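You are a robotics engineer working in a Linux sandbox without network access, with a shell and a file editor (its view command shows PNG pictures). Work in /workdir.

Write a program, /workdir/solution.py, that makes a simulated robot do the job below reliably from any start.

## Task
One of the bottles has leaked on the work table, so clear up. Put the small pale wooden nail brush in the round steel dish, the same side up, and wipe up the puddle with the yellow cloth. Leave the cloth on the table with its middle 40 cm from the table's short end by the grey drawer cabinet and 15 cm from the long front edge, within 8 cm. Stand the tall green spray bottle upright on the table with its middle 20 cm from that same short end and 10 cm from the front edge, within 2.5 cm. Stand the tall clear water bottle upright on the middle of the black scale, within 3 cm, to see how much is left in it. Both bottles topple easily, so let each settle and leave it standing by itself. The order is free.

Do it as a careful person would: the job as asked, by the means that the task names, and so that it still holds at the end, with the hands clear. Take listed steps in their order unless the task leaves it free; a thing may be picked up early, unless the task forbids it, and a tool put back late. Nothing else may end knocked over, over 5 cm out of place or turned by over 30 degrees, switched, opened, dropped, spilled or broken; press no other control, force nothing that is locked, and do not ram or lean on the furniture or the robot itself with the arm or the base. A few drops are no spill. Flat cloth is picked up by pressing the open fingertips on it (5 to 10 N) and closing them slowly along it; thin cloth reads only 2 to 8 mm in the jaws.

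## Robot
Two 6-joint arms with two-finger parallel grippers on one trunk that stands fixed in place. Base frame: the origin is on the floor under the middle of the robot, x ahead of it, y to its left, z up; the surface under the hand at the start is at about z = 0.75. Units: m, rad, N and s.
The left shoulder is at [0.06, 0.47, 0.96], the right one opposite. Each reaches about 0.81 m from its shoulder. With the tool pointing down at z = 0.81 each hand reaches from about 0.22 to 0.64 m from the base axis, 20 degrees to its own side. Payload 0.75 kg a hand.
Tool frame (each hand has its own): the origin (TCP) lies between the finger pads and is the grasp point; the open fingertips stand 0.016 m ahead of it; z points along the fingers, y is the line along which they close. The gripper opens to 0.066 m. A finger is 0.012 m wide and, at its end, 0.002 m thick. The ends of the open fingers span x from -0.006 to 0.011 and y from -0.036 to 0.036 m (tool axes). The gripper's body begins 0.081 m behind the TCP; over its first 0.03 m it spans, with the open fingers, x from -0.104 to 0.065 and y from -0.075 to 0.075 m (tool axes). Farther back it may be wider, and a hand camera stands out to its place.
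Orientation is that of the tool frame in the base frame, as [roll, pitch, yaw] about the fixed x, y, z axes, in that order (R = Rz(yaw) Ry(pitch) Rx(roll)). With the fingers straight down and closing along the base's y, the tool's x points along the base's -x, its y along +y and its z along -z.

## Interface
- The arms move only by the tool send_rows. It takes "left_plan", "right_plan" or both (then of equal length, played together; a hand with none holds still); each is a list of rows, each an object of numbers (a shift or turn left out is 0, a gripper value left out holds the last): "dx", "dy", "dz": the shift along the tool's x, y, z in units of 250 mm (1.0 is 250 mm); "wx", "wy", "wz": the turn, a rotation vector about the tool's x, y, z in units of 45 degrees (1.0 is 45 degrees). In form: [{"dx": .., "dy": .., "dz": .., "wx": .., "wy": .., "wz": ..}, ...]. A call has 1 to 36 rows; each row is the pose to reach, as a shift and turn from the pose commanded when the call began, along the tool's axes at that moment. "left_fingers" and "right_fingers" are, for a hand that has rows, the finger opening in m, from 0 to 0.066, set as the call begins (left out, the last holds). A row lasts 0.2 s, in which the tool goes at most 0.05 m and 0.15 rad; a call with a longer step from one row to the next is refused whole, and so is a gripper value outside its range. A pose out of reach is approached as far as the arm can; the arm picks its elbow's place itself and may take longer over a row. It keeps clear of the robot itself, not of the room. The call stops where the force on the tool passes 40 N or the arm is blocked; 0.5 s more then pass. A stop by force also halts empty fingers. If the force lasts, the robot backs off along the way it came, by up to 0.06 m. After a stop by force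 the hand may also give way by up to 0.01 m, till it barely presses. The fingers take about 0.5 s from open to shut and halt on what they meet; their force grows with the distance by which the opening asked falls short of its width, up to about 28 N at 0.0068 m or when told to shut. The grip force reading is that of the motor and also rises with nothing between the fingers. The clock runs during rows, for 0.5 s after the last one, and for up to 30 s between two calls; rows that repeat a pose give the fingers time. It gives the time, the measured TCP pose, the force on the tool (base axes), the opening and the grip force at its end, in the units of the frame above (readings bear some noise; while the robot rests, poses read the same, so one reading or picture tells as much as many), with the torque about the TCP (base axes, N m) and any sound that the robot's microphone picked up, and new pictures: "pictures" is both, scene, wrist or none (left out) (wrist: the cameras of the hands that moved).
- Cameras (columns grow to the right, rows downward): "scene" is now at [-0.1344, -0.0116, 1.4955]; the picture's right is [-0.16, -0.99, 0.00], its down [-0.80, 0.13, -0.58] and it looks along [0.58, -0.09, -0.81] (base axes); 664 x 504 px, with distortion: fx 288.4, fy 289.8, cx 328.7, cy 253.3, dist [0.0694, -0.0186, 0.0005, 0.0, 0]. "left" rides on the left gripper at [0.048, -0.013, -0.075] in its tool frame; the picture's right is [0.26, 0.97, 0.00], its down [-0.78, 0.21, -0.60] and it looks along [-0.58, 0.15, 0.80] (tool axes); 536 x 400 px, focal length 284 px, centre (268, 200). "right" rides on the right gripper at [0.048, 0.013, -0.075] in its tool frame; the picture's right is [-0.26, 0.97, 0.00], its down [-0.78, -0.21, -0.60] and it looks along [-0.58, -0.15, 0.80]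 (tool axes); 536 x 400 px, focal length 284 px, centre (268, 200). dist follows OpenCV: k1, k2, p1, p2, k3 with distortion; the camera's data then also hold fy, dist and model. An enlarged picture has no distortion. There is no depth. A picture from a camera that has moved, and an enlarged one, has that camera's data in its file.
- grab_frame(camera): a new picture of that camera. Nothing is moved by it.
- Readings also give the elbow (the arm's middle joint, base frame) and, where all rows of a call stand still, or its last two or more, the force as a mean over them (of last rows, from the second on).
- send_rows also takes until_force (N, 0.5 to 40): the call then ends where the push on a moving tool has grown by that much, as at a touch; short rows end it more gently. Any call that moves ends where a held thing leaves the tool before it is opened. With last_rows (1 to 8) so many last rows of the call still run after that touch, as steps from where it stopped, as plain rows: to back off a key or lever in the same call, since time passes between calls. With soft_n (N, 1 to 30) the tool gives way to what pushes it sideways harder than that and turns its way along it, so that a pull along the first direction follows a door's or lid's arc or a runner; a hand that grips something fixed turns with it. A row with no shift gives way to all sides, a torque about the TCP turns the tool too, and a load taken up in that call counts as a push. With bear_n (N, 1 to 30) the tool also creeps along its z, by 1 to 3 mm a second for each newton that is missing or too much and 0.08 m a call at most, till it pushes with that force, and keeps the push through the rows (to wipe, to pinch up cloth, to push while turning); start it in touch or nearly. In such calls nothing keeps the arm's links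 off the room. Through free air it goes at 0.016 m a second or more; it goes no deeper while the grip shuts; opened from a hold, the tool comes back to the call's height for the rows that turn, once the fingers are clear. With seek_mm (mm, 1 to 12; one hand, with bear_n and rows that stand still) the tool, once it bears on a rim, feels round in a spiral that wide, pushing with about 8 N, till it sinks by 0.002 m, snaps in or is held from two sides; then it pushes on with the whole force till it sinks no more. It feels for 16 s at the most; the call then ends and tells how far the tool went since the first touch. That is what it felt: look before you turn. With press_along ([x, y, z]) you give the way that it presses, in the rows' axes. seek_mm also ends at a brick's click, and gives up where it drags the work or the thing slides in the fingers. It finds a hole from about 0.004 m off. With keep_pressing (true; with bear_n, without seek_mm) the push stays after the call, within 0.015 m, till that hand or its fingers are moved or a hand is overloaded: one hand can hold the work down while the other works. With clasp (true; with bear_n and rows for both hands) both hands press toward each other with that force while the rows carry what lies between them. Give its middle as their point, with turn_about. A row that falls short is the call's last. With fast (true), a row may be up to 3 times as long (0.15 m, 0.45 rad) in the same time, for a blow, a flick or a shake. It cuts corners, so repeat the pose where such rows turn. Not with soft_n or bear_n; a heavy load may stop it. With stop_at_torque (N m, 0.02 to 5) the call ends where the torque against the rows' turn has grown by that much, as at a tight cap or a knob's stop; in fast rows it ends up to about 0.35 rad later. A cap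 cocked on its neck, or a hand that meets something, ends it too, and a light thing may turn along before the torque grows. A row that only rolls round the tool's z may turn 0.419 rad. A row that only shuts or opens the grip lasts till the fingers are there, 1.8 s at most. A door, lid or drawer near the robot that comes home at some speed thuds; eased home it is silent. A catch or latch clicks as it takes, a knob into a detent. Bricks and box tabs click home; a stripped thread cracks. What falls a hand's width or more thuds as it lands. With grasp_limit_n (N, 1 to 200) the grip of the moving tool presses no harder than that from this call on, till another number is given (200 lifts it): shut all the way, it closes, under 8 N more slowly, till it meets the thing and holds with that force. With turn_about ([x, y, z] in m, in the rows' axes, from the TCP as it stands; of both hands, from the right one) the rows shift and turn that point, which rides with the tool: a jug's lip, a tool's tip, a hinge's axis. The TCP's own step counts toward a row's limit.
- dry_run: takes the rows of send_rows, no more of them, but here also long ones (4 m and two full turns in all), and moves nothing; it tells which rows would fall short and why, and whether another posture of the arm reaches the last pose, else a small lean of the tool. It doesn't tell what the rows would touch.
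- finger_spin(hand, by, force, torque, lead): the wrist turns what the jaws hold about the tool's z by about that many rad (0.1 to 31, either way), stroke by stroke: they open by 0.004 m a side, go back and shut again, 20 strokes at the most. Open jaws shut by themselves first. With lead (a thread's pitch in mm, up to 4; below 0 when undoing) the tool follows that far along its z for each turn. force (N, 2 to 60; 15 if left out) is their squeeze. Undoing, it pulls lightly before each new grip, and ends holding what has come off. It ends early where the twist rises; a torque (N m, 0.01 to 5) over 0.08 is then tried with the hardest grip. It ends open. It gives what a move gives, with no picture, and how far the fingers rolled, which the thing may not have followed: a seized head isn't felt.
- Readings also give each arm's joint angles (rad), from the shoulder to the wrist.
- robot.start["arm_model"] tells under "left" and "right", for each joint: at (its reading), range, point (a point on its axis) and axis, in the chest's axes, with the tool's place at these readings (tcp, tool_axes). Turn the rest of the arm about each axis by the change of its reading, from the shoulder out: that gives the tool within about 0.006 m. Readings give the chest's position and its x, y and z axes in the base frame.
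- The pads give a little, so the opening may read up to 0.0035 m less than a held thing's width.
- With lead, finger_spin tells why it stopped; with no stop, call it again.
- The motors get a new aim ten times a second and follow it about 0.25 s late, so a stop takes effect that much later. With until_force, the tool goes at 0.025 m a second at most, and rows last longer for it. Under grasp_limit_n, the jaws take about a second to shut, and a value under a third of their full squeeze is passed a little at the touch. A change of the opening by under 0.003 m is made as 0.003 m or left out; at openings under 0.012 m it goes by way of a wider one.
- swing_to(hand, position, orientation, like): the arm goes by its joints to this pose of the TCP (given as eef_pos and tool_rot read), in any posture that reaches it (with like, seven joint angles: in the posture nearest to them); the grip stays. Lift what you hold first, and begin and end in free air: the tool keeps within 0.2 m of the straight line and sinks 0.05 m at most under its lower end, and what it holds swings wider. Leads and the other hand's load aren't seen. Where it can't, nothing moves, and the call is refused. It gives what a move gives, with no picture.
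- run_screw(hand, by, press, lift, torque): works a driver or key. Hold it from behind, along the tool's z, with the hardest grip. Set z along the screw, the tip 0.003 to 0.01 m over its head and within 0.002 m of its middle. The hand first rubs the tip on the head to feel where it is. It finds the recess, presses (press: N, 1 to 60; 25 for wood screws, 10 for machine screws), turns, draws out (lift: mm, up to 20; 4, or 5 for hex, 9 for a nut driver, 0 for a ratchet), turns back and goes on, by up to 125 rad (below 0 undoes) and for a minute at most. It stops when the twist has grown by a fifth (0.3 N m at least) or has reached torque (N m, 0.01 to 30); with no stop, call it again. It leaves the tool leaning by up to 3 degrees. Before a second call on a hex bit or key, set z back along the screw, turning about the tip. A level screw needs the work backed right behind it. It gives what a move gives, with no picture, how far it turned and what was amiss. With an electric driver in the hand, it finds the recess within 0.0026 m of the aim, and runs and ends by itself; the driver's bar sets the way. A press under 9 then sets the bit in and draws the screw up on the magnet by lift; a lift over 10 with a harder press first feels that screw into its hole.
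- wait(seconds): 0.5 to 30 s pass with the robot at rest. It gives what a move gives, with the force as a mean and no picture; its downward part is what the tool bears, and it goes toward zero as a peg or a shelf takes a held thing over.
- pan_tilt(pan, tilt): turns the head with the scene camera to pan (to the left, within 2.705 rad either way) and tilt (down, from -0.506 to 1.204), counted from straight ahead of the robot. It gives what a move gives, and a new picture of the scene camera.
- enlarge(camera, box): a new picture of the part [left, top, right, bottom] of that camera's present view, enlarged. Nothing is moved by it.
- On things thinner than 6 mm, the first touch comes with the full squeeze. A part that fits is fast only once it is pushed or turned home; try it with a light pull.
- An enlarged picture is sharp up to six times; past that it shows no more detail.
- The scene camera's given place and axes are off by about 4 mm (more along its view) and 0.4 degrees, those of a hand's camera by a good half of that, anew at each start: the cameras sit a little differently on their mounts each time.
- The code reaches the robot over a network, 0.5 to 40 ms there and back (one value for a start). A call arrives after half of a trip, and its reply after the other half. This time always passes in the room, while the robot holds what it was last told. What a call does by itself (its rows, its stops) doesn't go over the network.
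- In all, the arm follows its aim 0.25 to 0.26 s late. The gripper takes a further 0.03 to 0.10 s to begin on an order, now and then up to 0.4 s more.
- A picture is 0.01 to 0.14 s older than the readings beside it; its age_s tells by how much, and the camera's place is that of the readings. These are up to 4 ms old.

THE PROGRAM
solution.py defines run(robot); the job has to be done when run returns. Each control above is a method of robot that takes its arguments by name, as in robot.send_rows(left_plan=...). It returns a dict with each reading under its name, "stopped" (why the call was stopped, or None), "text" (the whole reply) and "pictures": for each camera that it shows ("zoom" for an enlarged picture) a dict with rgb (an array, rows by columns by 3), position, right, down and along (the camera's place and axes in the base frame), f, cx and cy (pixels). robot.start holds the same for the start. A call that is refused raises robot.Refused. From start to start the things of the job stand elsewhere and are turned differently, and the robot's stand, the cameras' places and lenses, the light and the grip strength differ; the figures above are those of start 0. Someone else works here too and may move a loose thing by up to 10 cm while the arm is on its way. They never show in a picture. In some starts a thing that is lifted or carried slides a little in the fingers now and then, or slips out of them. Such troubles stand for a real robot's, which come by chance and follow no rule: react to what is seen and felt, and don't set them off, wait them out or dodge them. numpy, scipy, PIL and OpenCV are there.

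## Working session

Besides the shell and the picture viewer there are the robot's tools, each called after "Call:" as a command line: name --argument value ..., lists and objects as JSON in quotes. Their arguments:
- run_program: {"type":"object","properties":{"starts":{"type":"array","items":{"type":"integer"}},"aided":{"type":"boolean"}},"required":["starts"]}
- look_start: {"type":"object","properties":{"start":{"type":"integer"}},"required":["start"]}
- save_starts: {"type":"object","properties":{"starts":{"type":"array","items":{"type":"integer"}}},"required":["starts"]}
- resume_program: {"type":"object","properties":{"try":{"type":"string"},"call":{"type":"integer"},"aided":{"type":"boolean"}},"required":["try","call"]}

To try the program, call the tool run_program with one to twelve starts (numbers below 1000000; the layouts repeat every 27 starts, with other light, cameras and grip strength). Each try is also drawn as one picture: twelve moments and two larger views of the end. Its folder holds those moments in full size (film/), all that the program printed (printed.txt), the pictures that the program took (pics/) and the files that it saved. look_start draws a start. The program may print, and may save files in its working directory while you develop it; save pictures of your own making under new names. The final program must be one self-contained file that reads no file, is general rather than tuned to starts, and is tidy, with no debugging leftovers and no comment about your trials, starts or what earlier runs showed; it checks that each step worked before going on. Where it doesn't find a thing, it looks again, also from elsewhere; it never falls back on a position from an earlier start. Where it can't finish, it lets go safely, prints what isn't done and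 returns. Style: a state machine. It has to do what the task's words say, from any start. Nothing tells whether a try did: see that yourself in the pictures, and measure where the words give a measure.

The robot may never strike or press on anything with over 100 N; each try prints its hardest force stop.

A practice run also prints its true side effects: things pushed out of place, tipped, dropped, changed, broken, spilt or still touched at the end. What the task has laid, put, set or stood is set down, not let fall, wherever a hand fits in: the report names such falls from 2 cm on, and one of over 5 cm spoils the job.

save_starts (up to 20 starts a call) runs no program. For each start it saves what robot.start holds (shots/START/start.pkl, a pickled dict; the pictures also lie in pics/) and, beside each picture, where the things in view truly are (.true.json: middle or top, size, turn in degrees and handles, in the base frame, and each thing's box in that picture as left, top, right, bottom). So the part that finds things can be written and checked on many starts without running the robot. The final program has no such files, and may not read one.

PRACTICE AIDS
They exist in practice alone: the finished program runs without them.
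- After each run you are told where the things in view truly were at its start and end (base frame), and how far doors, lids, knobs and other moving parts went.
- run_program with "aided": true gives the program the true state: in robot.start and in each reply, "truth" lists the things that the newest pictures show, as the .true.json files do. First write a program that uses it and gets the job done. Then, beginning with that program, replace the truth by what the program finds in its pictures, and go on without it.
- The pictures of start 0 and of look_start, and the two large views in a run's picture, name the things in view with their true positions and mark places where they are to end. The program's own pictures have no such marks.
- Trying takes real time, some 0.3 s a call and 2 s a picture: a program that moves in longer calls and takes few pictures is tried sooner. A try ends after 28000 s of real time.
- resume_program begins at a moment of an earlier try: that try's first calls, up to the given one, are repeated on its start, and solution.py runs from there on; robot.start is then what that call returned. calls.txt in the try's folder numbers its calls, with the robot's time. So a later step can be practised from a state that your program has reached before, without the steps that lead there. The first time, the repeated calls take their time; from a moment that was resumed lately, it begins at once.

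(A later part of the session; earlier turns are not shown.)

```bash
cd /workdir && cat src/2_*.py
```

```text
# -------------------------------------------------------------------------------------- vision

# hue in degrees, saturation and value, each from and to
COLOURS = {
    'yellow': ((49, 70), (135, 255), (90, 255)),
    'orange': ((26, 49), (135, 255), (110, 255)),
    'green': ((115, 175), (90, 255), (30, 255)),
    'white': ((-30, 330), (0, 70), (135, 255)),
    'pale': ((31, 110), (18, 108), (125, 255)),
    'cloth': ((50, 80), (85, 190), (70, 255)),
    'black': ((120, 290), (0, 140), (1, 70)),
    'reddish': ((-30, 30), (35, 255), (1, 255)),
    'wood': ((-12, 27), (95, 255), (65, 255)),
}


class Grid:
    """A level raster over the table: rows run toward the robot, columns to its right."""
    FAR, NEAR, LEFT, RIGHT = 0.82, 0.12, 0.60, -0.56

    def __init__(self, cell):
        self.cell = cell
        self.shape = (round((self.FAR - self.NEAR) / cell), round((self.LEFT - self.RIGHT) / cell))

    def points(self, rows, columns, z=TABLE_Z):
        x, y = self.FAR - self.cell * np.asarray(rows), self.LEFT - self.cell * np.asarray(columns)
        return np.stack([x, y, np.full_like(x, z)], axis=-1)

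    def plane(self, z=TABLE_Z):
        return self.points(*np.indices(self.shape), z)


FINE, COARSE = Grid(0.001), Grid(0.002)


class View:
    """A picture without distortion, and where it was taken from. Black stands for hidden."""

    def __init__(self, rgb, position, axes, focal, centre):
        self.rgb, self.position, self.axes, self.focal, self.centre = rgb, position, axes, focal, centre
        self.masks = {}

    @staticmethod
    def of(picture):
        return View(np.maximum(picture['rgb'], 1), np.array(picture['position']),
                    np.array([picture['right'], picture['down'], picture['along']]),
                    picture['f'], np.array([picture['cx'], picture['cy']]) - 0.5)

    @staticmethod
    def joined(tiles, focal=900.0, size=(1700, 700)):
        """One view out of enlarged parts of the head camera's, without the robot's deck."""
        centre = np.array([size[0] / 2, size[1] * 0.68])
        rgb = np.zeros((size[1], size[0], 3), np.uint8)
        for tile in tiles:
            scale = focal / tile.focal
            cv2.warpAffine(tile.rgb, np.c_[scale * np.eye(2), centre - scale * tile.centre], size,
                           rgb, cv2.INTER_LINEAR, cv2.BORDER_TRANSPARENT)
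        view = View(rgb, tiles[0].position, tiles[0].axes, focal, centre)
        deck = view.outline(box(0.0, DECK_FRONT + 0.004, 0.6, DECK_Z, DECK_Z))
        cv2.fillConvexPoly(rgb, deck, (0, 0, 0), cv2.LINE_8, 4)
        return view

    def moved(self, rotation, shift):
        return View(self.rgb, self.position + shift, self.axes @ rotation.T, self.focal, self.centre)

    def without(self, things):
        rgb = self.rgb.copy()
        for thing in filter(None, things):
            hull = self.outline(thing.bulk)
            cv2.fillConvexPoly(rgb, hull, (0, 0, 0), cv2.LINE_8, 4)
            cv2.polylines(rgb, [hull], True, (0, 0, 0), 7, cv2.LINE_8, 4)
        return View(rgb, self.position, self.axes, self.focal, self.centre)

    def project(self, points):
        q = (np.asarray(points) - self.position) @ self.axes.T
        return self.centre + self.focal * q[..., :2] / np.maximum(q[..., 2:], 0.01)

    def outline(self, points):
        """The hull of some points, in sixteenths of a pixel."""
        return cv2.convexHull(np.int32(16 * np.clip(self.project(points), -1500, 2000)))[:, 0]

    def on_plane(self, pixels, z):
        rays = (np.asarray(pixels, float) - self.centre) / self.focal @ self.axes[:2] + self.axes[2]
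        return self.position + rays * (z - self.position[2]) / np.minimum(rays[..., 2:], -0.01)

    def sample(self, image, points):
        return cv2.remap(image, self.project(points).astype(np.float32), None, cv2.INTER_LINEAR)

    @cached_property
    def shown(self):
        return cv2.erode(np.uint8(self.rgb.all(axis=2)), np.ones((5, 5)))

    @cached_property
    def smooth(self):
        return cv2.GaussianBlur(np.float32(self.rgb), (0, 0), 0.7)

    @cached_property
    def hsv(self):
        hsv = cv2.cvtColor(self.smooth, cv2.COLOR_RGB2HSV)
        hsv[..., 0] = (hsv[..., 0] + 30) % 360 - 30
        hsv[..., 1] *= 255
        return hsv

    def mask(self, colour, blur=0.0):
        if (colour, blur) not in self.masks:
            mask = cv2.inRange(self.hsv, *zip(*COLOURS[colour])) & self.shown
            self.masks[colour, blur] = cv2.GaussianBlur(np.float32(mask), (0, 0), blur) if blur else mask
        return self.masks[colour, blur]

    @cached_property
    def grain(self):
        """Landmarks on the bare table top: their places and their descriptors."""
        plane = FINE.plane()
        grey = cv2.cvtColor(self.sample(self.rgb, plane), cv2.COLOR_RGB2GRAY)
        grey = cv2.createCLAHE(2.0, (12, 12)).apply(grey)
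        bare = cv2.morphologyEx(self.sample(self.mask('reddish'), plane), cv2.MORPH_CLOSE, disc(7))
        bare = cv2.erode(bare, disc(9))
        left, top, width, height = cv2.boundingRect(bare)
        if min(width, height) < 20:
            return np.zeros((0, 3)), None
        window = np.s_[top:top + height, left:left + width]
        marks, descriptors = cv2.SIFT_create(contrastThreshold=0.01).detectAndCompute(grey[window], bare[window])
        columns, rows = np.array([mark.pt for mark in marks]).reshape(-1, 2).T
        return FINE.points(top + rows, left + columns), descriptors


def disc(size):
    return cv2.getStructuringElement(cv2.MORPH_ELLIPSE, (size, size))


def blobs(mask, thinnest):
    """A mask for each connected part of a mask, the largest first."""
    _, labels, stats, _ = cv2.connectedComponentsWithStats(
        cv2.morphologyEx(np.uint8(mask), cv2.MORPH_OPEN, disc(thinnest)))
    for label in 1 + np.argsort(-stats[1:, cv2.CC_STAT_AREA]):
        yield np.uint8(labels == label)


def likeness(view, thing):
    """How well a thing's parts, drawn into the view, overlap the colours there: 0 to 1."""
    parts = sorted(((colour, thing.placed(points)) for colour, points in thing.kind.parts),
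                   key=lambda part: -np.linalg.norm(part[1].mean(axis=0) - view.position))
    outlines = [(colour, view.outline(points)) for colour, points in parts]
    total = weight = 0.0
    for colour in dict(outlines):
        own = np.vstack([hull for c, hull in outlines if c == colour]) // 16
        low = np.clip(own.min(axis=0) - 12, 0, view.rgb.shape[1::-1])
        high = np.clip(own.max(axis=0) + 12, 0, view.rgb.shape[1::-1])
        if (high - low).min() < 16:
            continue
        drawn = np.zeros((high - low)[::-1], np.uint8)
        for c, hull in outlines:
            cv2.fillConvexPoly(drawn, np.int32(hull - 16 * low), int(c == colour), cv2.LINE_8, 4)
        window = np.s_[low[1]:high[1], low[0]:high[0]]
        seen = view.mask(colour, 1.5)[window]
        whole, area = np.count_nonzero(drawn), np.count_nonzero(drawn & view.shown[window])
        shared = float((drawn * seen).sum())
        total += np.sqrt(whole) * shared / (max(area, 0.6 * whole, 1) + float(seen.sum()) - shared)
        weight += np.sqrt(whole)
    return total / max(weight, 1.0)


def fitted(view, guess):
    """The likeness and the thing, shifted and turned from a guess till it fits the view best."""
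    steps = np.diag([0.008, 0.008, 0.15])[:3 if guess.kind.symmetry else 2]

    def varied(x):
        dx, dy, spin = x @ steps
        return Thing(guess.kind, guess.foot + [dx, dy, 0.0], guess.yaw + spin)

    x = np.zeros(len(steps))
    for size in (1.0, -0.4):
        simplex = x + size * np.vstack([0 * x, np.eye(len(x))])
        x = minimize(lambda v: -likeness(view, varied(v)), x, method='Nelder-Mead',
                     options={'initial_simplex': simplex, 'xatol': 0.03, 'fatol': 1.0}).x
    return likeness(view, varied(x)), varied(x)


def sag(view, thing):
    """How much lower than this a held thing hangs in the view."""
    drops = np.arange(-0.012, 0.04, 0.001)
    return drops[np.argmax([likeness(view, replace(thing, foot=thing.foot - drop * UP)) for drop in drops])]


def find_thing(view, kind, support=None):
    """The best fit of a kind of thing to the blobs of its first colour, or None.

    It stands on `support` where its place in the view allows that, else on the table."""
    colour, points = kind.parts[0]
    middle = (points.min(axis=0) + points.max(axis=0)) / 2
    yaws = np.arange(0.0, 2 * np.pi / kind.symmetry, np.pi / 8) if kind.symmetry else [0.0]
    guesses = []
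    for blob in islice(blobs(view.mask(colour), 7), 10):
        pixel = np.argwhere(blob).mean(axis=0)[::-1]
        floor = TABLE_Z + (support.kind.seat if support else 0.0)
        if support and support.gaps(view.on_plane(pixel, floor + middle[2])) > -0.01:
            floor = TABLE_Z
        spot = at_height(view.on_plane(pixel, floor + middle[2]), floor)
        guesses += [Thing(kind, spot - about_z(yaw) @ at_height(middle, 0.0), yaw) for yaw in yaws]
    guesses.sort(key=lambda guess: -likeness(view, guess))
    score, thing = max((fitted(view, guess) for guess in guesses[:4]),
                       key=lambda fit: fit[0], default=(0.0, None))
    trace('find', kind.name, score)
    return thing if score >= kind.least_likeness else None


def find_dish(view):
    """The dish, by the circle of its rim, or None."""
    plane = COARSE.plane(TABLE_Z + DISH_RIM)
    top = cv2.GaussianBlur(view.sample(view.smooth, plane), (0, 0), 0.7)
    shown = np.float32(cv2.erode(view.sample(view.shown, plane), disc(5)))
    slope = cv2.Sobel(top, -1, 1, 0) + 1j * cv2.Sobel(top, -1, 0, 1)
    edges = shown * (slope ** 2).sum(axis=2) / ((np.abs(slope) ** 2).sum(axis=2) + 70.0 ** 2)
    radius = DISH.half_size[0] / COARSE.cell
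    span = np.arange(-round(radius) - 4, round(radius) + 5)
    offsets = span[None, :] + 1j * span[:, None]
    ring = np.exp(-0.5 * (np.abs(offsets) - radius) ** 2)
    ring /= ring.sum()
    rim = ring * np.exp(2j * np.angle(offsets))

    def summed(image, kernel):
        return cv2.filter2D(np.float32(image), -1, np.float32(kernel), borderType=cv2.BORDER_CONSTANT)

    score = (summed(edges.real, rim.real) + summed(edges.imag, rim.imag)) / np.maximum(summed(shown, ring), 0.7)
    row, column = np.unravel_index(score.argmax(), score.shape)
    trace('find', 'dish', score.max())
    return Thing(DISH, COARSE.points(row, column)) if score.max() >= 0.45 else None


def find_cloth(view):
    """The points of the table that the cloth covers, or None."""
    top = view.sample(view.mask('cloth'), COARSE.plane(TABLE_Z + 0.005))
    blob = next(blobs(cv2.morphologyEx(top, cv2.MORPH_CLOSE, disc(3)), 7), None)
    if blob is None or blob.sum() * COARSE.cell ** 2 < 0.003:
        return None
    return COARSE.points(*np.nonzero(blob))


def find_clutter(view):
    """Points on top of whatever small or flat things lie on the table."""
    plane = COARSE.plane()
    covered = cv2.morphologyEx(view.sample(view.shown & ~view.mask('reddish'), plane), cv2.MORPH_OPEN, disc(7))
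    return plane[::3, ::3][covered[::3, ::3] > 0] + 0.02 * UP


def find_liquid(view):
    """The points of each wet spot, the largest first: sharply greyer than the wood around it."""
    plane = FINE.plane()
    greyness = view.sample(view.smooth[..., 2] / (view.smooth[..., 0] + 1), plane)
    wood, shown = view.sample(view.mask('wood'), plane) > 0, view.sample(view.shown, plane) > 0
    if not wood.any():
        return []
    wet = (view.sample(view.mask('reddish'), plane) > 0) & (greyness > np.median(greyness[wood]) + 0.19)
    spots = []
    for blob in islice(blobs(wet, 6), 60):
        around = (cv2.dilate(blob, disc(11)) > cv2.dilate(blob, disc(5))) & shown
        if not around.any() or wood[around].mean() < 0.7:
            continue
        if np.median(greyness[blob > 0]) - np.median(greyness[around]) > 0.18:
            spots.append(FINE.points(*np.nonzero(blob)))
    return spots


def find_edge(view, inside, outward, length):
    """Where the table ends and the grey of the room begins, going from a point on the table in
    about the direction `outward`: a point on the edge and the direction square to it, or None."""
    red, blue = view.smooth[..., 0], view.smooth[..., 2]
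    grey = np.float32((blue > 0.88 * red) & (blue > 40))
    reach = np.arange(0.0, 0.4, 0.001)[:, None, None]
    along = np.linspace(-length / 2, length / 2, 120)[None, :, None]
    angles = outward + np.radians(np.arange(-8.0, 8.1, 0.25))
    shares = np.array([view.sample(grey, inside + reach * direction(angle)
                                   + along * direction(angle + np.pi / 2)).mean(axis=1) for angle in angles])
    rise = shares[:, 4:] - shares[:, :-4]
    trace('edge', rise.max())
    clear = rise.max(axis=0) > 0.33
    if not clear.any():
        return None
    first = clear.argmax()
    nearest = rise[:, first:first + 6]
    row, column = np.unravel_index(nearest.argmax(), nearest.shape)
    return inside + reach[first + column + 2].item() * direction(angles[row]), angles[row]


def uncovered(before, now):
    """Whether a place that something covered in one view is bare in a later one."""
    plane = COARSE.plane()
    covered = before.sample(before.shown & ~before.mask('reddish'), plane)
    blob = next(blobs(covered & now.sample(now.mask('wood'), plane), 5), None)
    trace('uncovered', 0 if blob is None else blob.sum() * COARSE.cell ** 2 * 1e4)
    return blob is not None and blob.sum() * COARSE.cell ** 2 > 0.0006


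def locate_camera(view, chart):
    """A hand camera's view, moved so that it agrees with the head camera's, or None."""
    (seen, descriptors), (known, known_descriptors) = view.grain, chart.grain
    if min(len(seen), len(known)) < 25:
        return None
    pairs = np.array([(a.queryIdx, a.trainIdx)
                      for a, b in cv2.BFMatcher().knnMatch(descriptors, known_descriptors, k=2)
                      if a.distance < 0.85 * b.distance], int).reshape(-1, 2)
    pairs = pairs[apart(seen[pairs[:, 0]], known[pairs[:, 1]]) < 0.07]
    if len(pairs) < 25:
        return None
    pixels, points = view.project(seen[pairs[:, 0]]), known[pairs[:, 1]]
    _, agree = cv2.findHomography(points[:, :2].copy(), pixels, cv2.RANSAC, 2.0)
    if agree is None or agree.sum() < 25:
        return None
    pixels, points = pixels[agree[:, 0] > 0], points[agree[:, 0] > 0]

    def misfit(x):
        return np.r_[(view.moved(turn(x[:3]), x[3:]).project(points) - pixels).ravel(),
                     x[:3] / 0.03, x[3:] / 0.005]

    x = least_squares(misfit, np.zeros(6), loss='soft_l1', f_scale=0.5).x
    trace('marks', len(points))
    if np.linalg.norm(x[:3]) > 0.17 or np.linalg.norm(x[3:]) > 0.03:
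        return None
    return view.moved(turn(x[:3]), x[3:])
```

```bash
cd /workdir && cat src/3_*.py src/4_*.py
```

```text
# --------------------------------------------------------------------------------------- robot

TRAVEL_Z = 1.05                 # the fingertips pass over both bottles at this height of the tool
FREE, SLOW, GENTLE = (0.04, 0.12), (0.015, 0.08), (0.012, 0.07)     # shift and turn in one row


class Trouble(Exception):
    """A step has not worked. The job goes on from a fresh look at the table."""


class Link:
    """The robot's controls, and its newest readings."""

    def __init__(self, robot):
        self.robot, self.readings = robot, dict(robot.start)

    def __call__(self, control, **arguments):
        try:
            reply = getattr(self.robot, control)(**arguments)
        except self.robot.Refused as refusal:
            raise Trouble(f'{control} was refused: {refusal}') from refusal
        self.readings.update(reply)
        return reply


class Head:
    """The head camera, turned to the table once and for all."""
    STRIPS = ((0.18, 0.62), (-0.2, 0.22), (-0.56, -0.16))

    def __init__(self, link):
        self.link = link
        self.whole = View.of(link('pan_tilt', pan=0.0, tilt=0.95)['pictures']['scene'])

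    def look(self):
        tiles = []
        for strip in self.STRIPS:
            pixels = self.whole.project(list(product((0.19, 0.86), strip, [TABLE_Z])))
            corners = np.clip([pixels.min(axis=0), pixels.max(axis=0)], 0, self.whole.rgb.shape[1::-1])
            reply = self.link('enlarge', camera='scene', box=[int(c) for c in corners.ravel()])
            tiles.append(View.of(reply['pictures']['zoom']))
        return View.joined(tiles)


class Arm:
    """One arm. Poses are true ones: the readings with their measured error taken off."""
    UPPER_ARM, FOREARM, HAND, THICKNESS = 0.3058, 0.3001, 0.1997, 0.04
    REACH = 0.578                       # of the wrist; farther out, friction reads as an overload
    PLAY = np.array([0.021, 0.008])     # how far friction keeps shoulder and elbow behind their aims
    # lowest and highest corners, in the tool's axes: fingertips, fingers, gripper body
    BOXES = np.array([[[-0.008, -0.036, -0.03], [0.012, 0.036, 0.016]],
                      [[-0.02, -0.06, -0.081], [0.02, 0.06, -0.03]],
                      [[-0.104, -0.075, -0.2], [0.065, 0.075, -0.078]]])

    def __init__(self, link, side):
        self.link, self.side = link, side
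        self.shoulder = np.add(link.readings['chest position'], link.readings['arm_model'][side]['point'][1])
        self.rest = Pose.of_tool([0.33, 0.44 * np.sign(self.shoulder[1]), 1.12], 0.0)
        self.error = np.zeros((2, 3))       # turn and shift, in axes that swing with the arm
        self.lead = np.zeros(2)             # of the aims of shoulder and elbow, within their play

    # where it is

    @property
    def gap(self):
        return self.link.readings[f'{self.side}_finger_gap']

    @property
    def reading(self):
        return Pose(np.array(self.link.readings[f'{self.side}_eef_pos']),
                    Rotation.from_euler('xyz', self.link.readings[f'{self.side}_tool_rot']).as_matrix())

    @property
    def pose(self):
        return self.with_error(self.reading, 1)

    def swing(self, pose):
        return bearing(pose.p - self.shoulder)

    def with_error(self, pose, sign):
        twist, shift = sign * self.error @ about_z(self.swing(pose)).T
        return Pose(pose.p + shift, turn(twist) @ pose.R)

    def look(self, chart):
        """The hand camera's view and whether the grain was matched, which renews the error."""
        raw = View.of(self.link('grab_frame', camera=self.side)['pictures'][self.side])
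        read, pose = self.reading, self.pose
        rotation = pose.R @ read.R.T
        view = raw.moved(rotation, pose.p + rotation @ (raw.position - read.p) - raw.position)
        located = locate_camera(view, chart)
        if located:
            view, rotation = located, located.axes.T @ raw.axes
            shift = view.position + rotation @ (read.p - raw.position) - read.p
            self.error = np.array([turn_vector(rotation), shift]) @ about_z(self.swing(read))
        trace('look', self.side, located is not None, np.degrees(self.error[0]), self.error[1] * 1e3)
        return view, located is not None

    # what it can do

    def span(self, pose):
        """From the shoulder to the wrist."""
        return pose.p - self.HAND * pose.R[:, 2] - self.shoulder

    def pitches(self, pose):
        """The rise of the upper arm, and the inner angle of the elbow."""
        span, a, b = self.span(pose), self.UPPER_ARM, self.FOREARM
        c = np.linalg.norm(span)
        angles = np.arccos(np.clip([(a * a + c * c - b * b) / (2 * a * c),
                                    (a * a + b * b - c * c) / (2 * a * b)], -1.0, 1.0))
        return angles + [np.arcsin(span[2] / c), 0.0]

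    def elbow(self, pose):
        rise = self.pitches(pose)[0]
        return self.shoulder + self.UPPER_ARM * (np.cos(rise) * direction(bearing(self.span(pose)))
                                                 + np.sin(rise) * UP)

    def reaches(self, pose):
        pose = self.with_error(pose, -1)
        span = self.span(pose)
        if not 0.2 < np.linalg.norm(span) < self.REACH or abs(wrapped(pose.heading - bearing(span))) > 2.6:
            return False
        upper_arm = self.elbow(pose) - self.shoulder
        return upper_arm[2] > 0.058 and 0.3 < np.arccos((span - upper_arm) @ pose.R[:, 2] / self.FOREARM) < 2.1

    def strain(self, pose):
        """A cost for being stretched out, leaning, and rolled away from the arm's own direction."""
        return (12 * max(np.linalg.norm(self.span(pose)) - 0.54, 0.0)
                + 0.6 * np.arccos(min(-pose.R[2, 2], 1.0))
                + 0.1 * wrapped(pose.heading - self.swing(pose)) ** 2)

    def drawn_in(self, pose):
        """The pose, moved level toward the shoulder as far as it must to be in reach."""
        span = self.span(self.with_error(pose, -1))
        most = np.sqrt(max((self.REACH - 0.003) ** 2 - span[2] ** 2, 0.0))
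        return Pose(pose.p - max(np.hypot(*span[:2]) - most, 0.0) * direction(bearing(span)), pose.R)

    def over(self, pose):
        """The pose drawn back along the fingers to the travelling height."""
        back = max(TRAVEL_Z - pose.p[2], 0.0) / pose.R[2, 2]
        return self.drawn_in(Pose(pose.p + back * pose.R[:, 2], pose.R))

    def clearance(self, pose, points):
        """The least distance of the hand and the arm from some points."""
        local = ((points - pose.p) @ pose.R)[:, None]
        outside = np.maximum(np.maximum(self.BOXES[:, 0] - local, local - self.BOXES[:, 1]), 0.0)
        least, elbow = np.sqrt((outside ** 2).sum(axis=2).min()), self.elbow(pose)
        for end in (self.shoulder, self.shoulder + self.span(pose)):
            link = end - elbow
            part = np.clip((points - elbow) @ link / (link @ link), 0.0, 1.0)
            distances = np.linalg.norm(points - elbow - part[:, None] * link, axis=1)
            least = min(least, distances.min() - self.THICKNESS)
        return least

    # moving

    def led(self, pose, lead):
        """The pose with shoulder and elbow turned on by a lead."""
        axis = direction(bearing(self.span(pose)) - np.pi / 2)
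        for pivot, angle in ((self.elbow(pose), lead[1]), (self.shoulder, lead[0])):
            rotation = turn(angle * axis)
            pose = Pose(pivot + rotation @ (pose.p - pivot), rotation @ pose.R)
        return pose

    def send(self, start, aims, fingers=None, **options):
        """Takes the commanded pose, which is `start`, through aims."""
        if fingers is not None:
            options[f'{self.side}_fingers'] = fingers
        aims = in_steps([start, *aims], 0.048, 0.145)
        for first in range(0, len(aims), 36):
            base = aims[first - 1] if first else start
            rows = [np.r_[(aim.p - base.p) @ base.R / 0.25, turn_vector(base.R.T @ aim.R) / (np.pi / 4)]
                    for aim in aims[first:first + 36]]
            if 'bear_n' in options:
                options['press_along'] = (-UP @ base.R).tolist()
            plan = [dict(zip(('dx', 'dy', 'dz', 'wx', 'wy', 'wz'), row.tolist())) for row in rows]
            reply = self.link('send_rows', **{f'{self.side}_plan': plan}, **options)
            if reply['stopped']:
                self.lead = np.zeros(2)
                raise Trouble(f'the {self.side} arm was stopped: {reply["stopped"]}')

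    def follow(self, poses, **options):
        """Goes through poses, one in each row. Where a joint turns back, its aim crosses its play."""
        lead, pitches, aims = self.lead, self.pitches(self.reading), []
        for pose in poses:
            aim = self.with_error(pose, -1)
            lead = np.clip(lead + 10 * (self.pitches(aim) - pitches), -self.PLAY, self.PLAY)
            pitches = self.pitches(aim)
            aims.append(self.led(aim, lead))
        self.send(self.led(self.reading, self.lead), aims, **options)
        self.lead = np.clip(lead + pitches - self.pitches(self.reading), -self.PLAY, self.PLAY)
        trace('at', self.side, self.pose.p, (self.pose.p - poses[-1].p) * 1e3, self.gap)

    def press(self, poses, force, **options):
        """Goes through poses while the tool creeps down till it bears with a force."""
        self.send(self.reading, [self.with_error(pose, -1) for pose in poses], bear_n=force, **options)
        self.lead = self.PLAY * np.sign(self.pitches(self.reading.raised(-0.01)) - self.pitches(self.reading))
        trace('at', self.side, self.pose.p, (self.pose.p - poses[-1].p) * 1e3, self.gap)

    def move(self, *path, pace=FREE, **options):
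        self.follow(in_steps([self.pose, *path], *pace) + [path[-1]], **options)

    def glide(self, goal):
        """Moves with a soft start and end, for a load that swings or topples."""
        start = self.pose
        count = start.steps_to(goal, *GENTLE) + 2
        self.follow([start.toward(goal, (1 - np.cos(np.pi * (i + 1) / count)) / 2) for i in range(count)])

    def settle_at(self, goal, tolerance=0.002):
        """Moves, and then makes up for what the soft joints have left."""
        for _ in range(5):
            self.move(goal, pace=SLOW)
            if np.linalg.norm(self.pose.p - goal.p) < tolerance:
                break
        if np.linalg.norm(self.pose.p - goal.p) > tolerance + 0.008:
            raise Trouble(f'the {self.side} hand does not get to its place')

    def grip(self, opening, seconds, force=200.0):
        self.follow([self.pose] * round(seconds / 0.2), fingers=opening, grasp_limit_n=force)

    def touch_down(self, force):
        """Sinks till the tool, or what it holds, bears on something."""
        for rows in [12] + [8] * 12:
            pose = self.pose
            self.press([pose] * rows, force)
            if pose.p[2] - self.pose.p[2] < 0.001:
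                return
        raise Trouble(f'the {self.side} hand finds nothing to bear on')

    def rise(self):
        """Goes up to the travelling height: straight up as far as the arm reaches."""
        pose = self.pose
        if pose.p[2] < TRAVEL_Z - 0.02:
            heights = np.linspace(0.0, TRAVEL_Z - pose.p[2], int((TRAVEL_Z - pose.p[2]) / 0.03) + 2)
            self.move(*[self.drawn_in(pose.raised(height)) for height in heights[1:]])

    def travel(self, goal, **options):
        """Goes to a high pose by a way over everything on the table."""
        self.rise()
        self.move(*[self.drawn_in(pose) for pose in in_steps([self.pose, goal], 0.035, 0.11)], **options)

    def park(self):
        if np.linalg.norm(self.pose.p - self.rest.p) > 0.05:
            self.travel(self.rest)


# ------------------------------------------------------------------------------------ planning

DECK_EDGE = np.array([[DECK_FRONT, y, DECK_Z] for y in np.arange(-0.6, 0.6, 0.015)])
MARGINS = (0.03, 0.018, 0.008)          # room left to other things: the widest that can be had
LEANS = (0.0, 0.15, -0.15, 0.3, -0.3, 0.45, -0.45, 0.55)
PINCH_Z = TABLE_Z + CLOTH.grip[2]


@dataclass(frozen=True)
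class Move:
    """How a thing gets somewhere: the tool's poses as it takes it, carries it and lets it go."""
    arm: Arm
    thing: Thing
    goal: Thing
    grasp: Pose
    route: list
    release: Pose
    cost: float


def obstacles(things):
    return np.vstack([DECK_EDGE] + [thing.bulk for thing in things])


def way_down(arm, grasp):
    """The poses on the way to a grasp: high up, where the hand looks, just short of it, at it."""
    short = Pose(grasp.p - 0.045 * grasp.R[:, 2], grasp.R)
    looking = arm.drawn_in(Pose(grasp.p - 0.065 * grasp.R[:, 2] - 0.02 * direction(grasp.heading), grasp.R))
    return [arm.over(looking), looking, short, grasp]


def is_clear(arm, path, points, margin):
    return (all(arm.reaches(pose) for pose in path)
            and all(arm.clearance(pose, points) >= margin for pose in in_steps(path, 0.03, 0.2)))


def carried(thing, grasp, pose):
    """Where a thing that was taken at `grasp` is with the tool at `pose`."""
    spin = pose.heading - grasp.heading
    return Thing(thing.kind, pose.p + about_z(spin) @ (thing.foot - grasp.p), thing.yaw + spin)


def find_route(arm, thing, grasp, release, others, margin):
    """A level way for a held thing, straight or by one corner, clear of the others; or None."""
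    height = max(grasp.p[2], release.p[2]) + thing.kind.lift
    start, end = (Pose(at_height(pose.p, height), pose.R) for pose in (grasp, release))
    if thing.kind is CLOTH:
        start = arm.drawn_in(start)
    points = obstacles(others)
    points = points[points[:, 2] > TABLE_Z + thing.kind.passes]
    in_the_way = points[points[:, 0] > DECK_FRONT]

    def room(pose):
        return carried(thing, grasp, pose).gaps(in_the_way).min(initial=1.0)

    needed = min(margin, room(start) - 0.002, room(end) - 0.002)
    if room(end) < 0.005 and thing.kind is not CLOTH:
        return None
    halfway = start.toward(end, 0.5)
    corners = [Pose(halfway.p + size * direction(angle), halfway.R)
               for size in (0.04, 0.08, 0.13) for angle in np.arange(8) * np.pi / 4]
    for route in [[start, end]] + [[start, corner, end] for corner in corners]:
        if (all(room(pose) >= needed for pose in in_steps(route, 0.015, 0.2))
                and is_clear(arm, [grasp, *route, release], points, margin)):
            return route
    return None


def stretches(move, beneath):
    """The route in short stretches, each end just high enough for the points beneath: its pose, and
    whether the thing could be set down there on the bare table."""
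    kind = move.thing.kind
    poses = move.route[:1] + in_steps(move.route, 0.03, 0.3)
    floors = [beneath[carried(move.thing, move.grasp, pose).gaps(beneath) < 0.018, 2].max(initial=TABLE_Z)
              for pose in poses]
    return [(Pose(at_height(pose.p, max(floors[max(i - 1, 0):i + 2]) + kind.lift + kind.grip[2]), pose.R),
             floors[i] == TABLE_Z) for i, pose in enumerate(poses)]


def plan_move(arms, thing, foot, others, margins=MARGINS):
    """The easiest way for either arm to take a thing and stand it at `foot`, or None."""
    kind = thing.kind
    headings = thing.yaw + np.arange(0.0, 2 * np.pi, np.pi if kind.symmetry else np.pi / 6)
    options = []
    for arm, heading, lean in product(arms, headings, LEANS):
        grasp = Pose.of_tool(thing.placed(kind.grip), heading, lean)
        if not arm.reaches(grasp):
            continue
        for spin in np.arange(-9, 10) * 0.3:
            goal = Thing(kind, foot, thing.yaw + spin)
            release = Pose(goal.placed(kind.grip), about_z(spin) @ grasp.R)
            if arm.reaches(release):
                cost = arm.strain(grasp) + arm.strain(release) + 0.15 * abs(spin)
                options.append(Move(arm, thing, goal, grasp, [], release, cost))
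    options.sort(key=lambda move: move.cost)
    points = obstacles(others)
    for margin in margins:
        approachable, routes_tried = {}, 0
        for move in options:
            arm, key = move.arm, id(move.grasp)
            if key not in approachable:
                approachable[key] = is_clear(arm, way_down(arm, move.grasp), points, margin)
            if not approachable[key] or not is_clear(arm, way_down(arm, move.release), points, margin):
                continue
            route = find_route(arm, thing, move.grasp, move.release, others, margin)
            if route:
                return replace(move, route=route, cost=move.cost + 20 * (MARGINS[0] - margin))
            routes_tried += 1
            if routes_tried == 25:
                break
    return None


def free_spots(chart, table, puddle):
    """Places on the bare table with room for a thing to stand, and a cost for being wet."""
    plane = COARSE.plane()
    bare = cv2.morphologyEx(chart.sample(chart.mask('reddish'), plane), cv2.MORPH_CLOSE, disc(5))
    roomy = cv2.distanceTransform(bare, cv2.DIST_L2, 5) * COARSE.cell > 0.05
    spots = plane[::12, ::12][roomy[::12, ::12]]
    spots = spots[table.from_front(spots) > 0.07]
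    return [(spot, 30 * max(0.055 - apart(spot, puddle).min(initial=1.0), 0.0)) for spot in spots]


def plan_wipe(arms, cloth, wet, goal, others):
    """A pinch on the cloth, and the way to carry it to where it wipes the wet place; or None."""
    middle = cloth[apart(cloth, cloth.mean(axis=0)).argmin()]
    points = obstacles(others)
    stroke_ends = [at_height(point, PINCH_Z) for point in (*wet, goal)]
    for margin, arm in product(MARGINS, arms):
        swing = bearing(middle - arm.shoulder)
        nearer = [cloth[apart(cloth, middle - back * direction(swing)).argmin()] for back in (0.0, 0.02, 0.035)]
        pinches = [Pose.of_tool(at_height(point, PINCH_Z), swing + roll, lean)
                   for point, roll, lean in product(nearer, (0.0, 0.5, -0.5, 1.0, -1.0), LEANS)]
        pinches.sort(key=lambda pose: arm.strain(pose) + 8 * apart(pose.p, middle))
        pinch = next((pose for pose in pinches if is_clear(arm, way_down(arm, pose), points, margin)), None)
        if pinch is None:
            continue
        thing = Thing(CLOTH, at_height(pinch.p, TABLE_Z))
        wipes = [Pose.of_tool(stroke_ends[0], heading, lean)
                 for heading, lean in product(np.arange(-8, 8) * np.pi / 8, LEANS)]
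        for wipe in sorted(wipes, key=arm.strain):
            if all(is_clear(arm, [Pose(end, wipe.R)] * 2, points, margin) for end in stroke_ends):
                route = find_route(arm, thing, pinch, wipe, others, margin)
                if route:
                    return Move(arm, thing, Thing(CLOTH, goal), pinch, route, wipe, 0.0)
    return None
```

```bash
cd /workdir && cat -n src/5_job.py
```

```text
     1	# ----------------------------------------------------------------------------------------- job
     2	
     3	SPRAY_PLACE, CLOTH_PLACE = (0.20, 0.10), (0.40, 0.15)       # from the short end, from the front edge
     4	# where the hands look from for what the head does not see: side, x, y, heading, lean
     5	LOOKOUTS = (('left', 0.42, 0.14, 1.57, 0.0), ('left', 0.36, 0.26, -3.0, 0.35),
     6	            ('left', 0.42, 0.36, -0.2, 0.0), ('left', 0.30, 0.12, -0.3, 0.0),
     7	            ('right', 0.30, -0.22, 0.3, 0.0), ('left', 0.25, 0.40, -1.2, 0.0))
     8	MOST_TRIES = 7                  # for each thing
     9	MOST_WIPES = 6
    10	
    11	
    12	class Job:
    13	    """The state machine. Each state is a method that returns the next state."""
    14	
    15	    def __init__(self, robot):
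    16	        self.link = Link(robot)
    17	        self.arms = {side: Arm(self.link, side) for side in ('left', 'right')}
    18	        self.head = None
    19	        self.chart = None           # the head camera's view at the last survey
    20	        self.table = None
    21	        self.things = {}            # by kind, as last seen
    22	        self.cloth = None           # the points of the table under the cloth
    23	        self.puddle = None          # the points of the puddle as first seen
    24	        self.wet = None             # the points that are still to be wiped
    25	        self.move = None            # the move under way
    26	        self.holding = False
    27	        self.tries = Counter()
    28	
    29	    def run(self):
    30	        state = self.survey
    31	        while state:
    32	            trace('state', state.__name__)
    33	            try:
    34	                state = state()
    35	            except Trouble as trouble:
    36	                print(f'{state.__name__}: {trouble}')
    37	                self.tries['trouble'] += 1
    38	                state = self.recover if self.tries['trouble'] < 25 else self.finish()
    39	
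    40	    # what is known
    41	
    42	    def others(self, kind):
    43	        return [thing for thing in self.things.values() if thing.kind is not kind]
    44	
    45	    def goal_of(self, kind):
    46	        """Where the foot of a thing belongs, or None if that place has not been seen."""
    47	        if kind is WATER and SCALE in self.things:
    48	            scale = self.things[SCALE]
    49	            away = direction(scale.yaw) * np.sign(np.cos(scale.yaw))
    50	            return scale.foot + PAN_OFFSET * away + SCALE.seat * UP
    51	        if kind is BRUSH and DISH in self.things:
    52	            return self.things[DISH].foot + DISH.seat * UP
    53	        if kind in (SPRAY, CLOTH) and self.table:
    54	            return self.table.spot(*(SPRAY_PLACE if kind is SPRAY else CLOTH_PLACE))
    55	        return None
    56	
    57	    def is_in_place(self, kind):
    58	        goal = self.goal_of(kind)
    59	        if kind is CLOTH:
    60	            return goal is not None and self.cloth is not None and apart(self.cloth.mean(axis=0), goal) < 0.05
    61	        tolerance = {WATER: 0.015, SPRAY: 0.015, BRUSH: 0.022}[kind]
    62	        return goal is not None and kind in self.things and apart(self.things[kind].foot, goal) < tolerance
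    63	
    64	    def is_dry(self):
    65	        return self.wet is not None and not len(self.wet)
    66	
    67	    def views(self):
    68	        """The head camera's view, then for as long as more are asked for, the hands' views."""
    69	        yield self.chart
    70	        for side, x, y, heading, lean in LOOKOUTS:
    71	            for arm in self.arms.values():
    72	                if arm.side != side:
    73	                    arm.park()
    74	            self.arms[side].travel(Pose.of_tool([x, y, TRAVEL_Z], heading, lean))
    75	            view, located = self.arms[side].look(self.chart)
    76	            if located:
    77	                yield view
    78	
    79	    def find_things(self, view):
    80	        """Adds what a view shows of the things that are still missing."""
    81	        def find(kind, finder):
    82	            thing = self.things.get(kind) or finder()
    83	            if thing:
    84	                self.things[kind] = thing
    85	
    86	        find(SCALE, lambda: find_thing(view.without([find_thing(view, WATER)]), SCALE))
    87	        find(WATER, lambda: find_thing(view, WATER, self.things.get(SCALE)))
    88	        find(SPRAY, lambda: find_thing(view, SPRAY))
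    89	        rest = view.without([self.things.get(WATER), self.things.get(SPRAY)])
    90	        find(DISH, lambda: find_dish(rest))
    91	        find(BRUSH, lambda: find_thing(rest, BRUSH, self.things.get(DISH)))
    92	        if self.cloth is None:
    93	            self.cloth = find_cloth(rest)
    94	        if self.puddle is None:
    95	            spots = find_liquid(view.without(self.things.values()))
    96	            if spots and len(spots[0]) * FINE.cell ** 2 > 0.0008:
    97	                self.puddle = self.wet = spots[0]
    98	
    99	    def find_table(self, view):
   100	        """The short end from the head camera's view; the front edge, which the deck can hide from
   101	        the head, from a hand's."""
   102	        end = find_edge(self.chart, np.array([0.42, 0.22, TABLE_Z]), np.pi / 2, 0.36)
   103	        if end is None or view is self.chart:
   104	            return
   105	        inward = end[1] - np.pi / 2
   106	        front = find_edge(view, at_height([0.42, view.position[1] + 0.05 * np.sign(view.axes[2, 1])], TABLE_Z),
   107	                          inward + np.pi, 0.16)
   108	        if front:
   109	            self.table = Table(end[0] + ((front[0] - end[0]) @ direction(inward)) * direction(inward), inward)
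   110	            trace('table', self.table)
   111	
   112	    def check_unmoved(self, held=None):
   113	        """The dish mirrors what passes over it, so it is judged by its rim alone."""
   114	        now, dish = self.head.look(), self.things.get(DISH)
   115	        dish_now = find_dish(now)
   116	        if (uncovered(self.chart.without([held, dish]), now)
   117	                or dish and dish_now and apart(dish.foot, dish_now.foot) > 0.015):
   118	            raise Trouble('something on the table has been moved')
   119	
   120	    # states: looking and deciding
   121	
   122	    def survey(self):
   123	        for arm in self.arms.values():
   124	            arm.rise()
   125	        for arm in self.arms.values():
   126	            arm.park()
   127	        self.head = self.head or Head(self.link)
   128	        self.chart = self.head.look()
   129	        self.things, self.cloth = {}, None
   130	        for view in self.views():
   131	            self.find_things(view)
   132	            if not self.table:
   133	                self.find_table(view)
   134	            if len(self.things) == 5 and self.table and self.cloth is not None and self.puddle is not None:
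   135	                break
   136	        trace('things', {t.kind.name: (t.foot, np.degrees(t.yaw)) for t in self.things.values()})
   137	        return self.choose
   138	
   139	    def choose(self):
   140	        waiting = [kind for kind in (WATER, BRUSH, SPRAY)
   141	                   if kind in self.things and self.goal_of(kind) is not None
   142	                   and not self.is_in_place(kind) and self.tries[kind] < MOST_TRIES]
   143	        for plan, kind in product((self.plan_direct, self.plan_staging), waiting):
   144	            self.move = plan(kind)
   145	            if self.move:
   146	                self.tries[self.move.thing.kind] += 1
   147	                return self.approach
   148	        cloth_left = not self.is_in_place(CLOTH) or (not self.is_dry() and self.tries['wipe'] < MOST_WIPES)
   149	        if cloth_left and self.cloth is not None and self.table and self.tries[CLOTH] < MOST_TRIES:
   150	            goal = self.goal_of(CLOTH)
   151	            strokes = self.strokes(self.puddle) if self.puddle is not None else [goal]
   152	            self.move = plan_wipe(self.arms.values(), self.cloth, strokes[::4], goal, self.others(CLOTH))
   153	            if self.move:
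   154	                self.tries[CLOTH] += 1
   155	                return self.pinch
   156	        return self.finish
   157	
   158	    def plan_direct(self, kind):
   159	        return plan_move(self.arms.values(), self.things[kind], self.goal_of(kind), self.others(kind))
   160	
   161	    def plan_staging(self, kind):
   162	        """A move to a free spot, of the thing itself or of one in its way, after which it can be
   163	        taken to its goal."""
   164	        arms, goal = self.arms.values(), self.goal_of(kind)
   165	        spots = free_spots(self.chart, self.table, np.zeros((0, 3)) if self.is_dry() or self.puddle is None
   166	                           else self.puddle) if self.table else []
   167	        for mover in dict.fromkeys((kind, SPRAY, BRUSH, WATER)):
   168	            if mover not in self.things or self.tries[mover] >= MOST_TRIES:
   169	                continue
   170	            thing, found = self.things[mover], []
   171	            onward = goal if mover is kind else thing.foot
   172	            ranked = sorted(((cost + 2 * apart(spot, thing.foot) + apart(spot, onward), spot)
   173	                             for spot, cost in spots if 0.04 < apart(spot, thing.foot) < 0.3),
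   174	                            key=lambda entry: entry[0])
   175	            for cost, spot in ranked:
   176	                first = plan_move(arms, thing, spot, self.others(mover))
   177	                if first:
   178	                    then = {**self.things, mover: first.goal}
   179	                    second = plan_move(arms, then.pop(kind), goal, then.values())
   180	                    if second:
   181	                        found.append((cost + first.cost + second.cost, first))
   182	                if len(found) == 12:
   183	                    break
   184	            if found:
   185	                return min(found, key=lambda entry: entry[0])[1]
   186	        return None
   187	
   188	    # states: moving a bottle or the brush
   189	
   190	    def arrive(self):
   191	        """Brings the hand down to where it looks at the thing, unless something has been moved."""
   192	        arm = self.move.arm
   193	        trace('move', self.move.thing.kind.name, arm.side, self.move.grasp.p, self.move.grasp.heading,
   194	              np.arccos(-self.move.grasp.R[2, 2]), self.move.release.p, self.move.release.heading, len(self.move.route), self.move.cost)
   195	        for other in self.arms.values():
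   196	            if other is not arm:
   197	                other.park()
   198	        high, looking, _, _ = way_down(arm, self.move.grasp)
   199	        arm.travel(high, fingers=self.move.thing.kind.opening)
   200	        arm.look(self.chart)
   201	        self.check_unmoved()
   202	        arm.move(looking)
   203	
   204	    def refit(self):
   205	        """Finds the thing in the hand's view and shifts the grasp with it; returns by how much."""
   206	        move = self.move
   207	        score, thing = fitted(move.arm.look(self.chart)[0], move.thing)
   208	        shift = apart(thing.foot, move.thing.foot)
   209	        trace('refit', score, (thing.foot - move.thing.foot) * 1e3, np.degrees(thing.yaw - move.thing.yaw))
   210	        if score < 0.4 or shift > 0.015 or abs(thing.yaw - move.thing.yaw) > 0.25:
   211	            raise Trouble(f'the {thing.kind.name} is no longer where it was')
   212	        self.move = replace(move, thing=thing, grasp=Pose(thing.placed(thing.kind.grip),
   213	                                                          about_z(thing.yaw - move.thing.yaw) @ move.grasp.R))
   214	        return shift
   215	
   216	    def approach(self):
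   217	        arm = self.move.arm
   218	        self.arrive()
   219	        self.refit()
   220	        for _ in range(3):
   221	            arm.settle_at(way_down(arm, self.move.grasp)[2], 0.004)
   222	            self.refit()
   223	            arm.settle_at(self.move.grasp)
   224	            self.refit()
   225	            if apart(arm.pose.p, self.move.grasp.p) < 0.005:
   226	                return self.grasp
   227	        raise Trouble(f'the hand does not get square over the {self.move.thing.kind.name}')
   228	
   229	    def grasp(self):
   230	        arm, kind = self.move.arm, self.move.thing.kind
   231	        arm.stay(1.0, fingers=0.0, grasp_limit_n=15)
   232	        arm.stay(0.4, fingers=0.0, grasp_limit_n=200)
   233	        self.check_grip()
   234	        self.holding = True
   235	        return self.carry
   236	
   237	    def check_grip(self):
   238	        arm, kind = self.move.arm, self.move.thing.kind
   239	        if abs(arm.gap - kind.grip_width) > 0.006:
   240	            raise Trouble(f'the {kind.name} is not in the fingers')
   241	
   242	    def carry(self):
   243	        """Lifts the thing a little and takes it along in short stretches, each of which starts
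   244	        from the measured pose, so that it stays at its height."""
   245	        arm, route = self.move.arm, self.move.route
   246	        lifted = Pose(at_height(arm.pose.p, route[0].p[2]), arm.pose.R)
   247	        for _ in range(4):
   248	            arm.glide(lifted)
   249	            self.check_grip()
   250	            if arm.pose.p[2] > lifted.p[2] - 0.003:
   251	                break
   252	        for pose in in_steps([lifted, *route[1:]], 0.05, 0.4):
   253	            arm.glide(pose)
   254	            self.check_grip()
   255	        return self.set_down
   256	
   257	    def set_down(self):
   258	        arm, move = self.move.arm, self.move
   259	        arm.look(self.chart)
   260	        try:
   261	            self.check_unmoved(move.thing)
   262	        except Trouble:
   263	            self.take_back()
   264	            raise
   265	        arm.glide(move.route[-1])
   266	        arm.touch_down(3)
   267	        trace('down', (arm.pose.p - move.release.p) * 1e3)
   268	        self.let_go()
   269	        return self.survey
   270	
   271	    def take_back(self):
   272	        arm = self.move.arm
   273	        for pose in in_steps(self.move.route[::-1], 0.05, 0.4):
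   274	            arm.glide(pose)
   275	            self.check_grip()
   276	
   277	    def let_go(self):
   278	        """Loosens the fingers, lets the thing settle between them, and withdraws along them."""
   279	        arm, kind = self.move.arm, self.move.thing.kind
   280	        arm.stay(1.2, fingers=min(kind.grip_width + 0.01, kind.opening))
   281	        self.holding = False
   282	        arm.stay(1.0, fingers=kind.opening)
   283	        high, looking, short, _ = way_down(arm, arm.pose)
   284	        arm.move(short, pace=SLOW)
   285	        arm.move(looking, high)
   286	
   287	    # states: the cloth
   288	
   289	    def strokes(self, wet):
   290	        """A spiral out from the middle of the wet points, kept off the deck and the table's edge."""
   291	        middle = wet.mean(axis=0)
   292	        size = np.clip(np.percentile(apart(wet, middle), 95), 0.02, 0.05)
   293	        angles = np.arange(0.0, 5 * np.pi, 0.25)
   294	        spiral = middle + np.array([min(angle / (3 * np.pi), 1.0) * size * direction(angle) for angle in angles])
   295	        spiral += np.maximum(0.035 - self.table.from_front(spiral), 0.0)[:, None] * direction(self.table.inward)
   296	        spiral[:, 0] = np.maximum(spiral[:, 0], DECK_FRONT + 0.03)
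   297	        return spiral
   298	
   299	    def pinch(self):
   300	        arm, grasp = self.move.arm, self.move.grasp
   301	        self.arrive()
   302	        arm.settle_at(grasp.raised(0.012), 0.004)
   303	        view = arm.look(self.chart)[0]
   304	        under = view.sample(view.mask('cloth'), at_height(grasp.p, TABLE_Z) + rings((0.0, 0.01, 0.01))[None])
   305	        trace('under', under.mean())
   306	        if under.mean() < 0.5:
   307	            raise Trouble('the cloth is no longer where it was')
   308	        arm.touch_down(6)
   309	        arm.stay(2.0, fingers=0.0, grasp_limit_n=20, bear_n=6)
   310	        arm.stay(0.4, fingers=0.0, grasp_limit_n=200)
   311	        self.holding = True
   312	        arm.move(arm.pose.raised(0.05), self.move.route[0], pace=SLOW)
   313	        self.check_cloth()
   314	        if self.wet is None or self.is_dry():
   315	            return self.lay_down
   316	        arm.move(*self.move.route[1:], pace=SLOW)
   317	        return self.wipe
   318	
   319	    def check_cloth(self):
   320	        """The cloth hangs from the fingers if it fills the hand's view just ahead of them."""
   321	        arm = self.move.arm
   322	        view, pose = arm.look(self.chart)[0], arm.pose
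   323	        ahead = pose.p + (rings((0.03, 0.012, 0.02), x=0.02) @ pose.R.T)[None]
   324	        share = view.sample(view.mask('cloth'), ahead).mean()
   325	        trace('cloth', share, arm.gap)
   326	        if share < 0.3 or arm.gap < 0.0008:
   327	            self.holding = False
   328	            raise Trouble('the cloth is not in the fingers')
   329	
   330	    def lower_cloth(self, point):
   331	        arm, axes = self.move.arm, self.move.release.R
   332	        arm.move(Pose(at_height(point, self.move.route[-1].p[2]), axes), pace=SLOW)
   333	        self.check_cloth()
   334	        arm.settle_at(Pose(at_height(point, PINCH_Z + 0.015), axes), 0.006)
   335	
   336	    def wipe(self):
   337	        """Lays the cloth on the liquid to soak, then rubs it round."""
   338	        arm, strokes = self.move.arm, self.strokes(self.wet)
   339	        self.tries['wipe'] += 1
   340	        self.lower_cloth(strokes[0])
   341	        arm.touch_down(5)
   342	        for part in np.array_split(strokes, 3):
   343	            pose = arm.pose
   344	            path = [Pose(at_height(point, pose.p[2]), self.move.release.R) for point in part]
   345	            arm.follow(in_steps([pose, *path], 0.014, 0.1), bear_n=5)
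   346	        return self.inspect
   347	
   348	    def inspect(self):
   349	        """Holds the cloth aside and looks for what is left of the puddle."""
   350	        arm, middle = self.move.arm, self.puddle.mean(axis=0)
   351	        lifted = Pose(at_height(arm.pose.p, self.move.route[-1].p[2]), self.move.release.R)
   352	        aside = Pose(at_height(middle + 0.16 * direction(self.table.inward), lifted.p[2]), lifted.R)
   353	        arm.move(lifted, arm.drawn_in(aside), pace=SLOW)
   354	        self.check_cloth()
   355	        spots = [spot for spot in find_liquid(self.head.look().without(self.things.values()))
   356	                 if apart(spot.mean(axis=0), middle) < 0.11]
   357	        self.wet = np.vstack([np.zeros((0, 3))] + spots)
   358	        trace('wet', [(len(s), s.mean(axis=0)) for s in spots])
   359	        return self.wipe if spots and self.tries['wipe'] < MOST_WIPES else self.lay_down
   360	
   361	    def lay_down(self):
   362	        arm = self.move.arm
   363	        self.lower_cloth(self.move.goal.foot)
   364	        arm.touch_down(3)
   365	        self.let_go()
   366	        return self.survey
   367	
   368	    # states: after trouble, and the end
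   369	
   370	    def recover(self):
   371	        """Sets down what is still held, frees the fingers and leaves the things at rest."""
   372	        if self.move:
   373	            arm, kind = self.move.arm, self.move.thing.kind
   374	            held = self.holding and (kind is CLOTH or abs(arm.gap - kind.grip_width) < 0.006)
   375	            self.holding = False
   376	            if held:
   377	                if kind is CLOTH:
   378	                    arm.move(Pose(at_height(arm.pose.p, min(arm.pose.p[2], PINCH_Z + 0.04)), arm.pose.R), pace=SLOW)
   379	                arm.touch_down(3)
   380	            if arm.pose.p[2] < TRAVEL_Z - 0.02:
   381	                self.let_go()
   382	        return self.survey
   383	
   384	    def finish(self):
   385	        for arm in self.arms.values():
   386	            with suppress(Trouble):
   387	                arm.park()
   388	        undone = [f'the {kind.name} is not in its place' for kind in (BRUSH, SPRAY, WATER, CLOTH)
   389	                  if not self.is_in_place(kind)]
   390	        if not self.is_dry():
   391	            undone.append('the puddle is not wiped up')
   392	        print('Not done: ' + '; '.join(undone) + '.' if undone else 'The job is done.')
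   393	
   394	
   395	def run(robot):
   396	    Job(robot).run()
```

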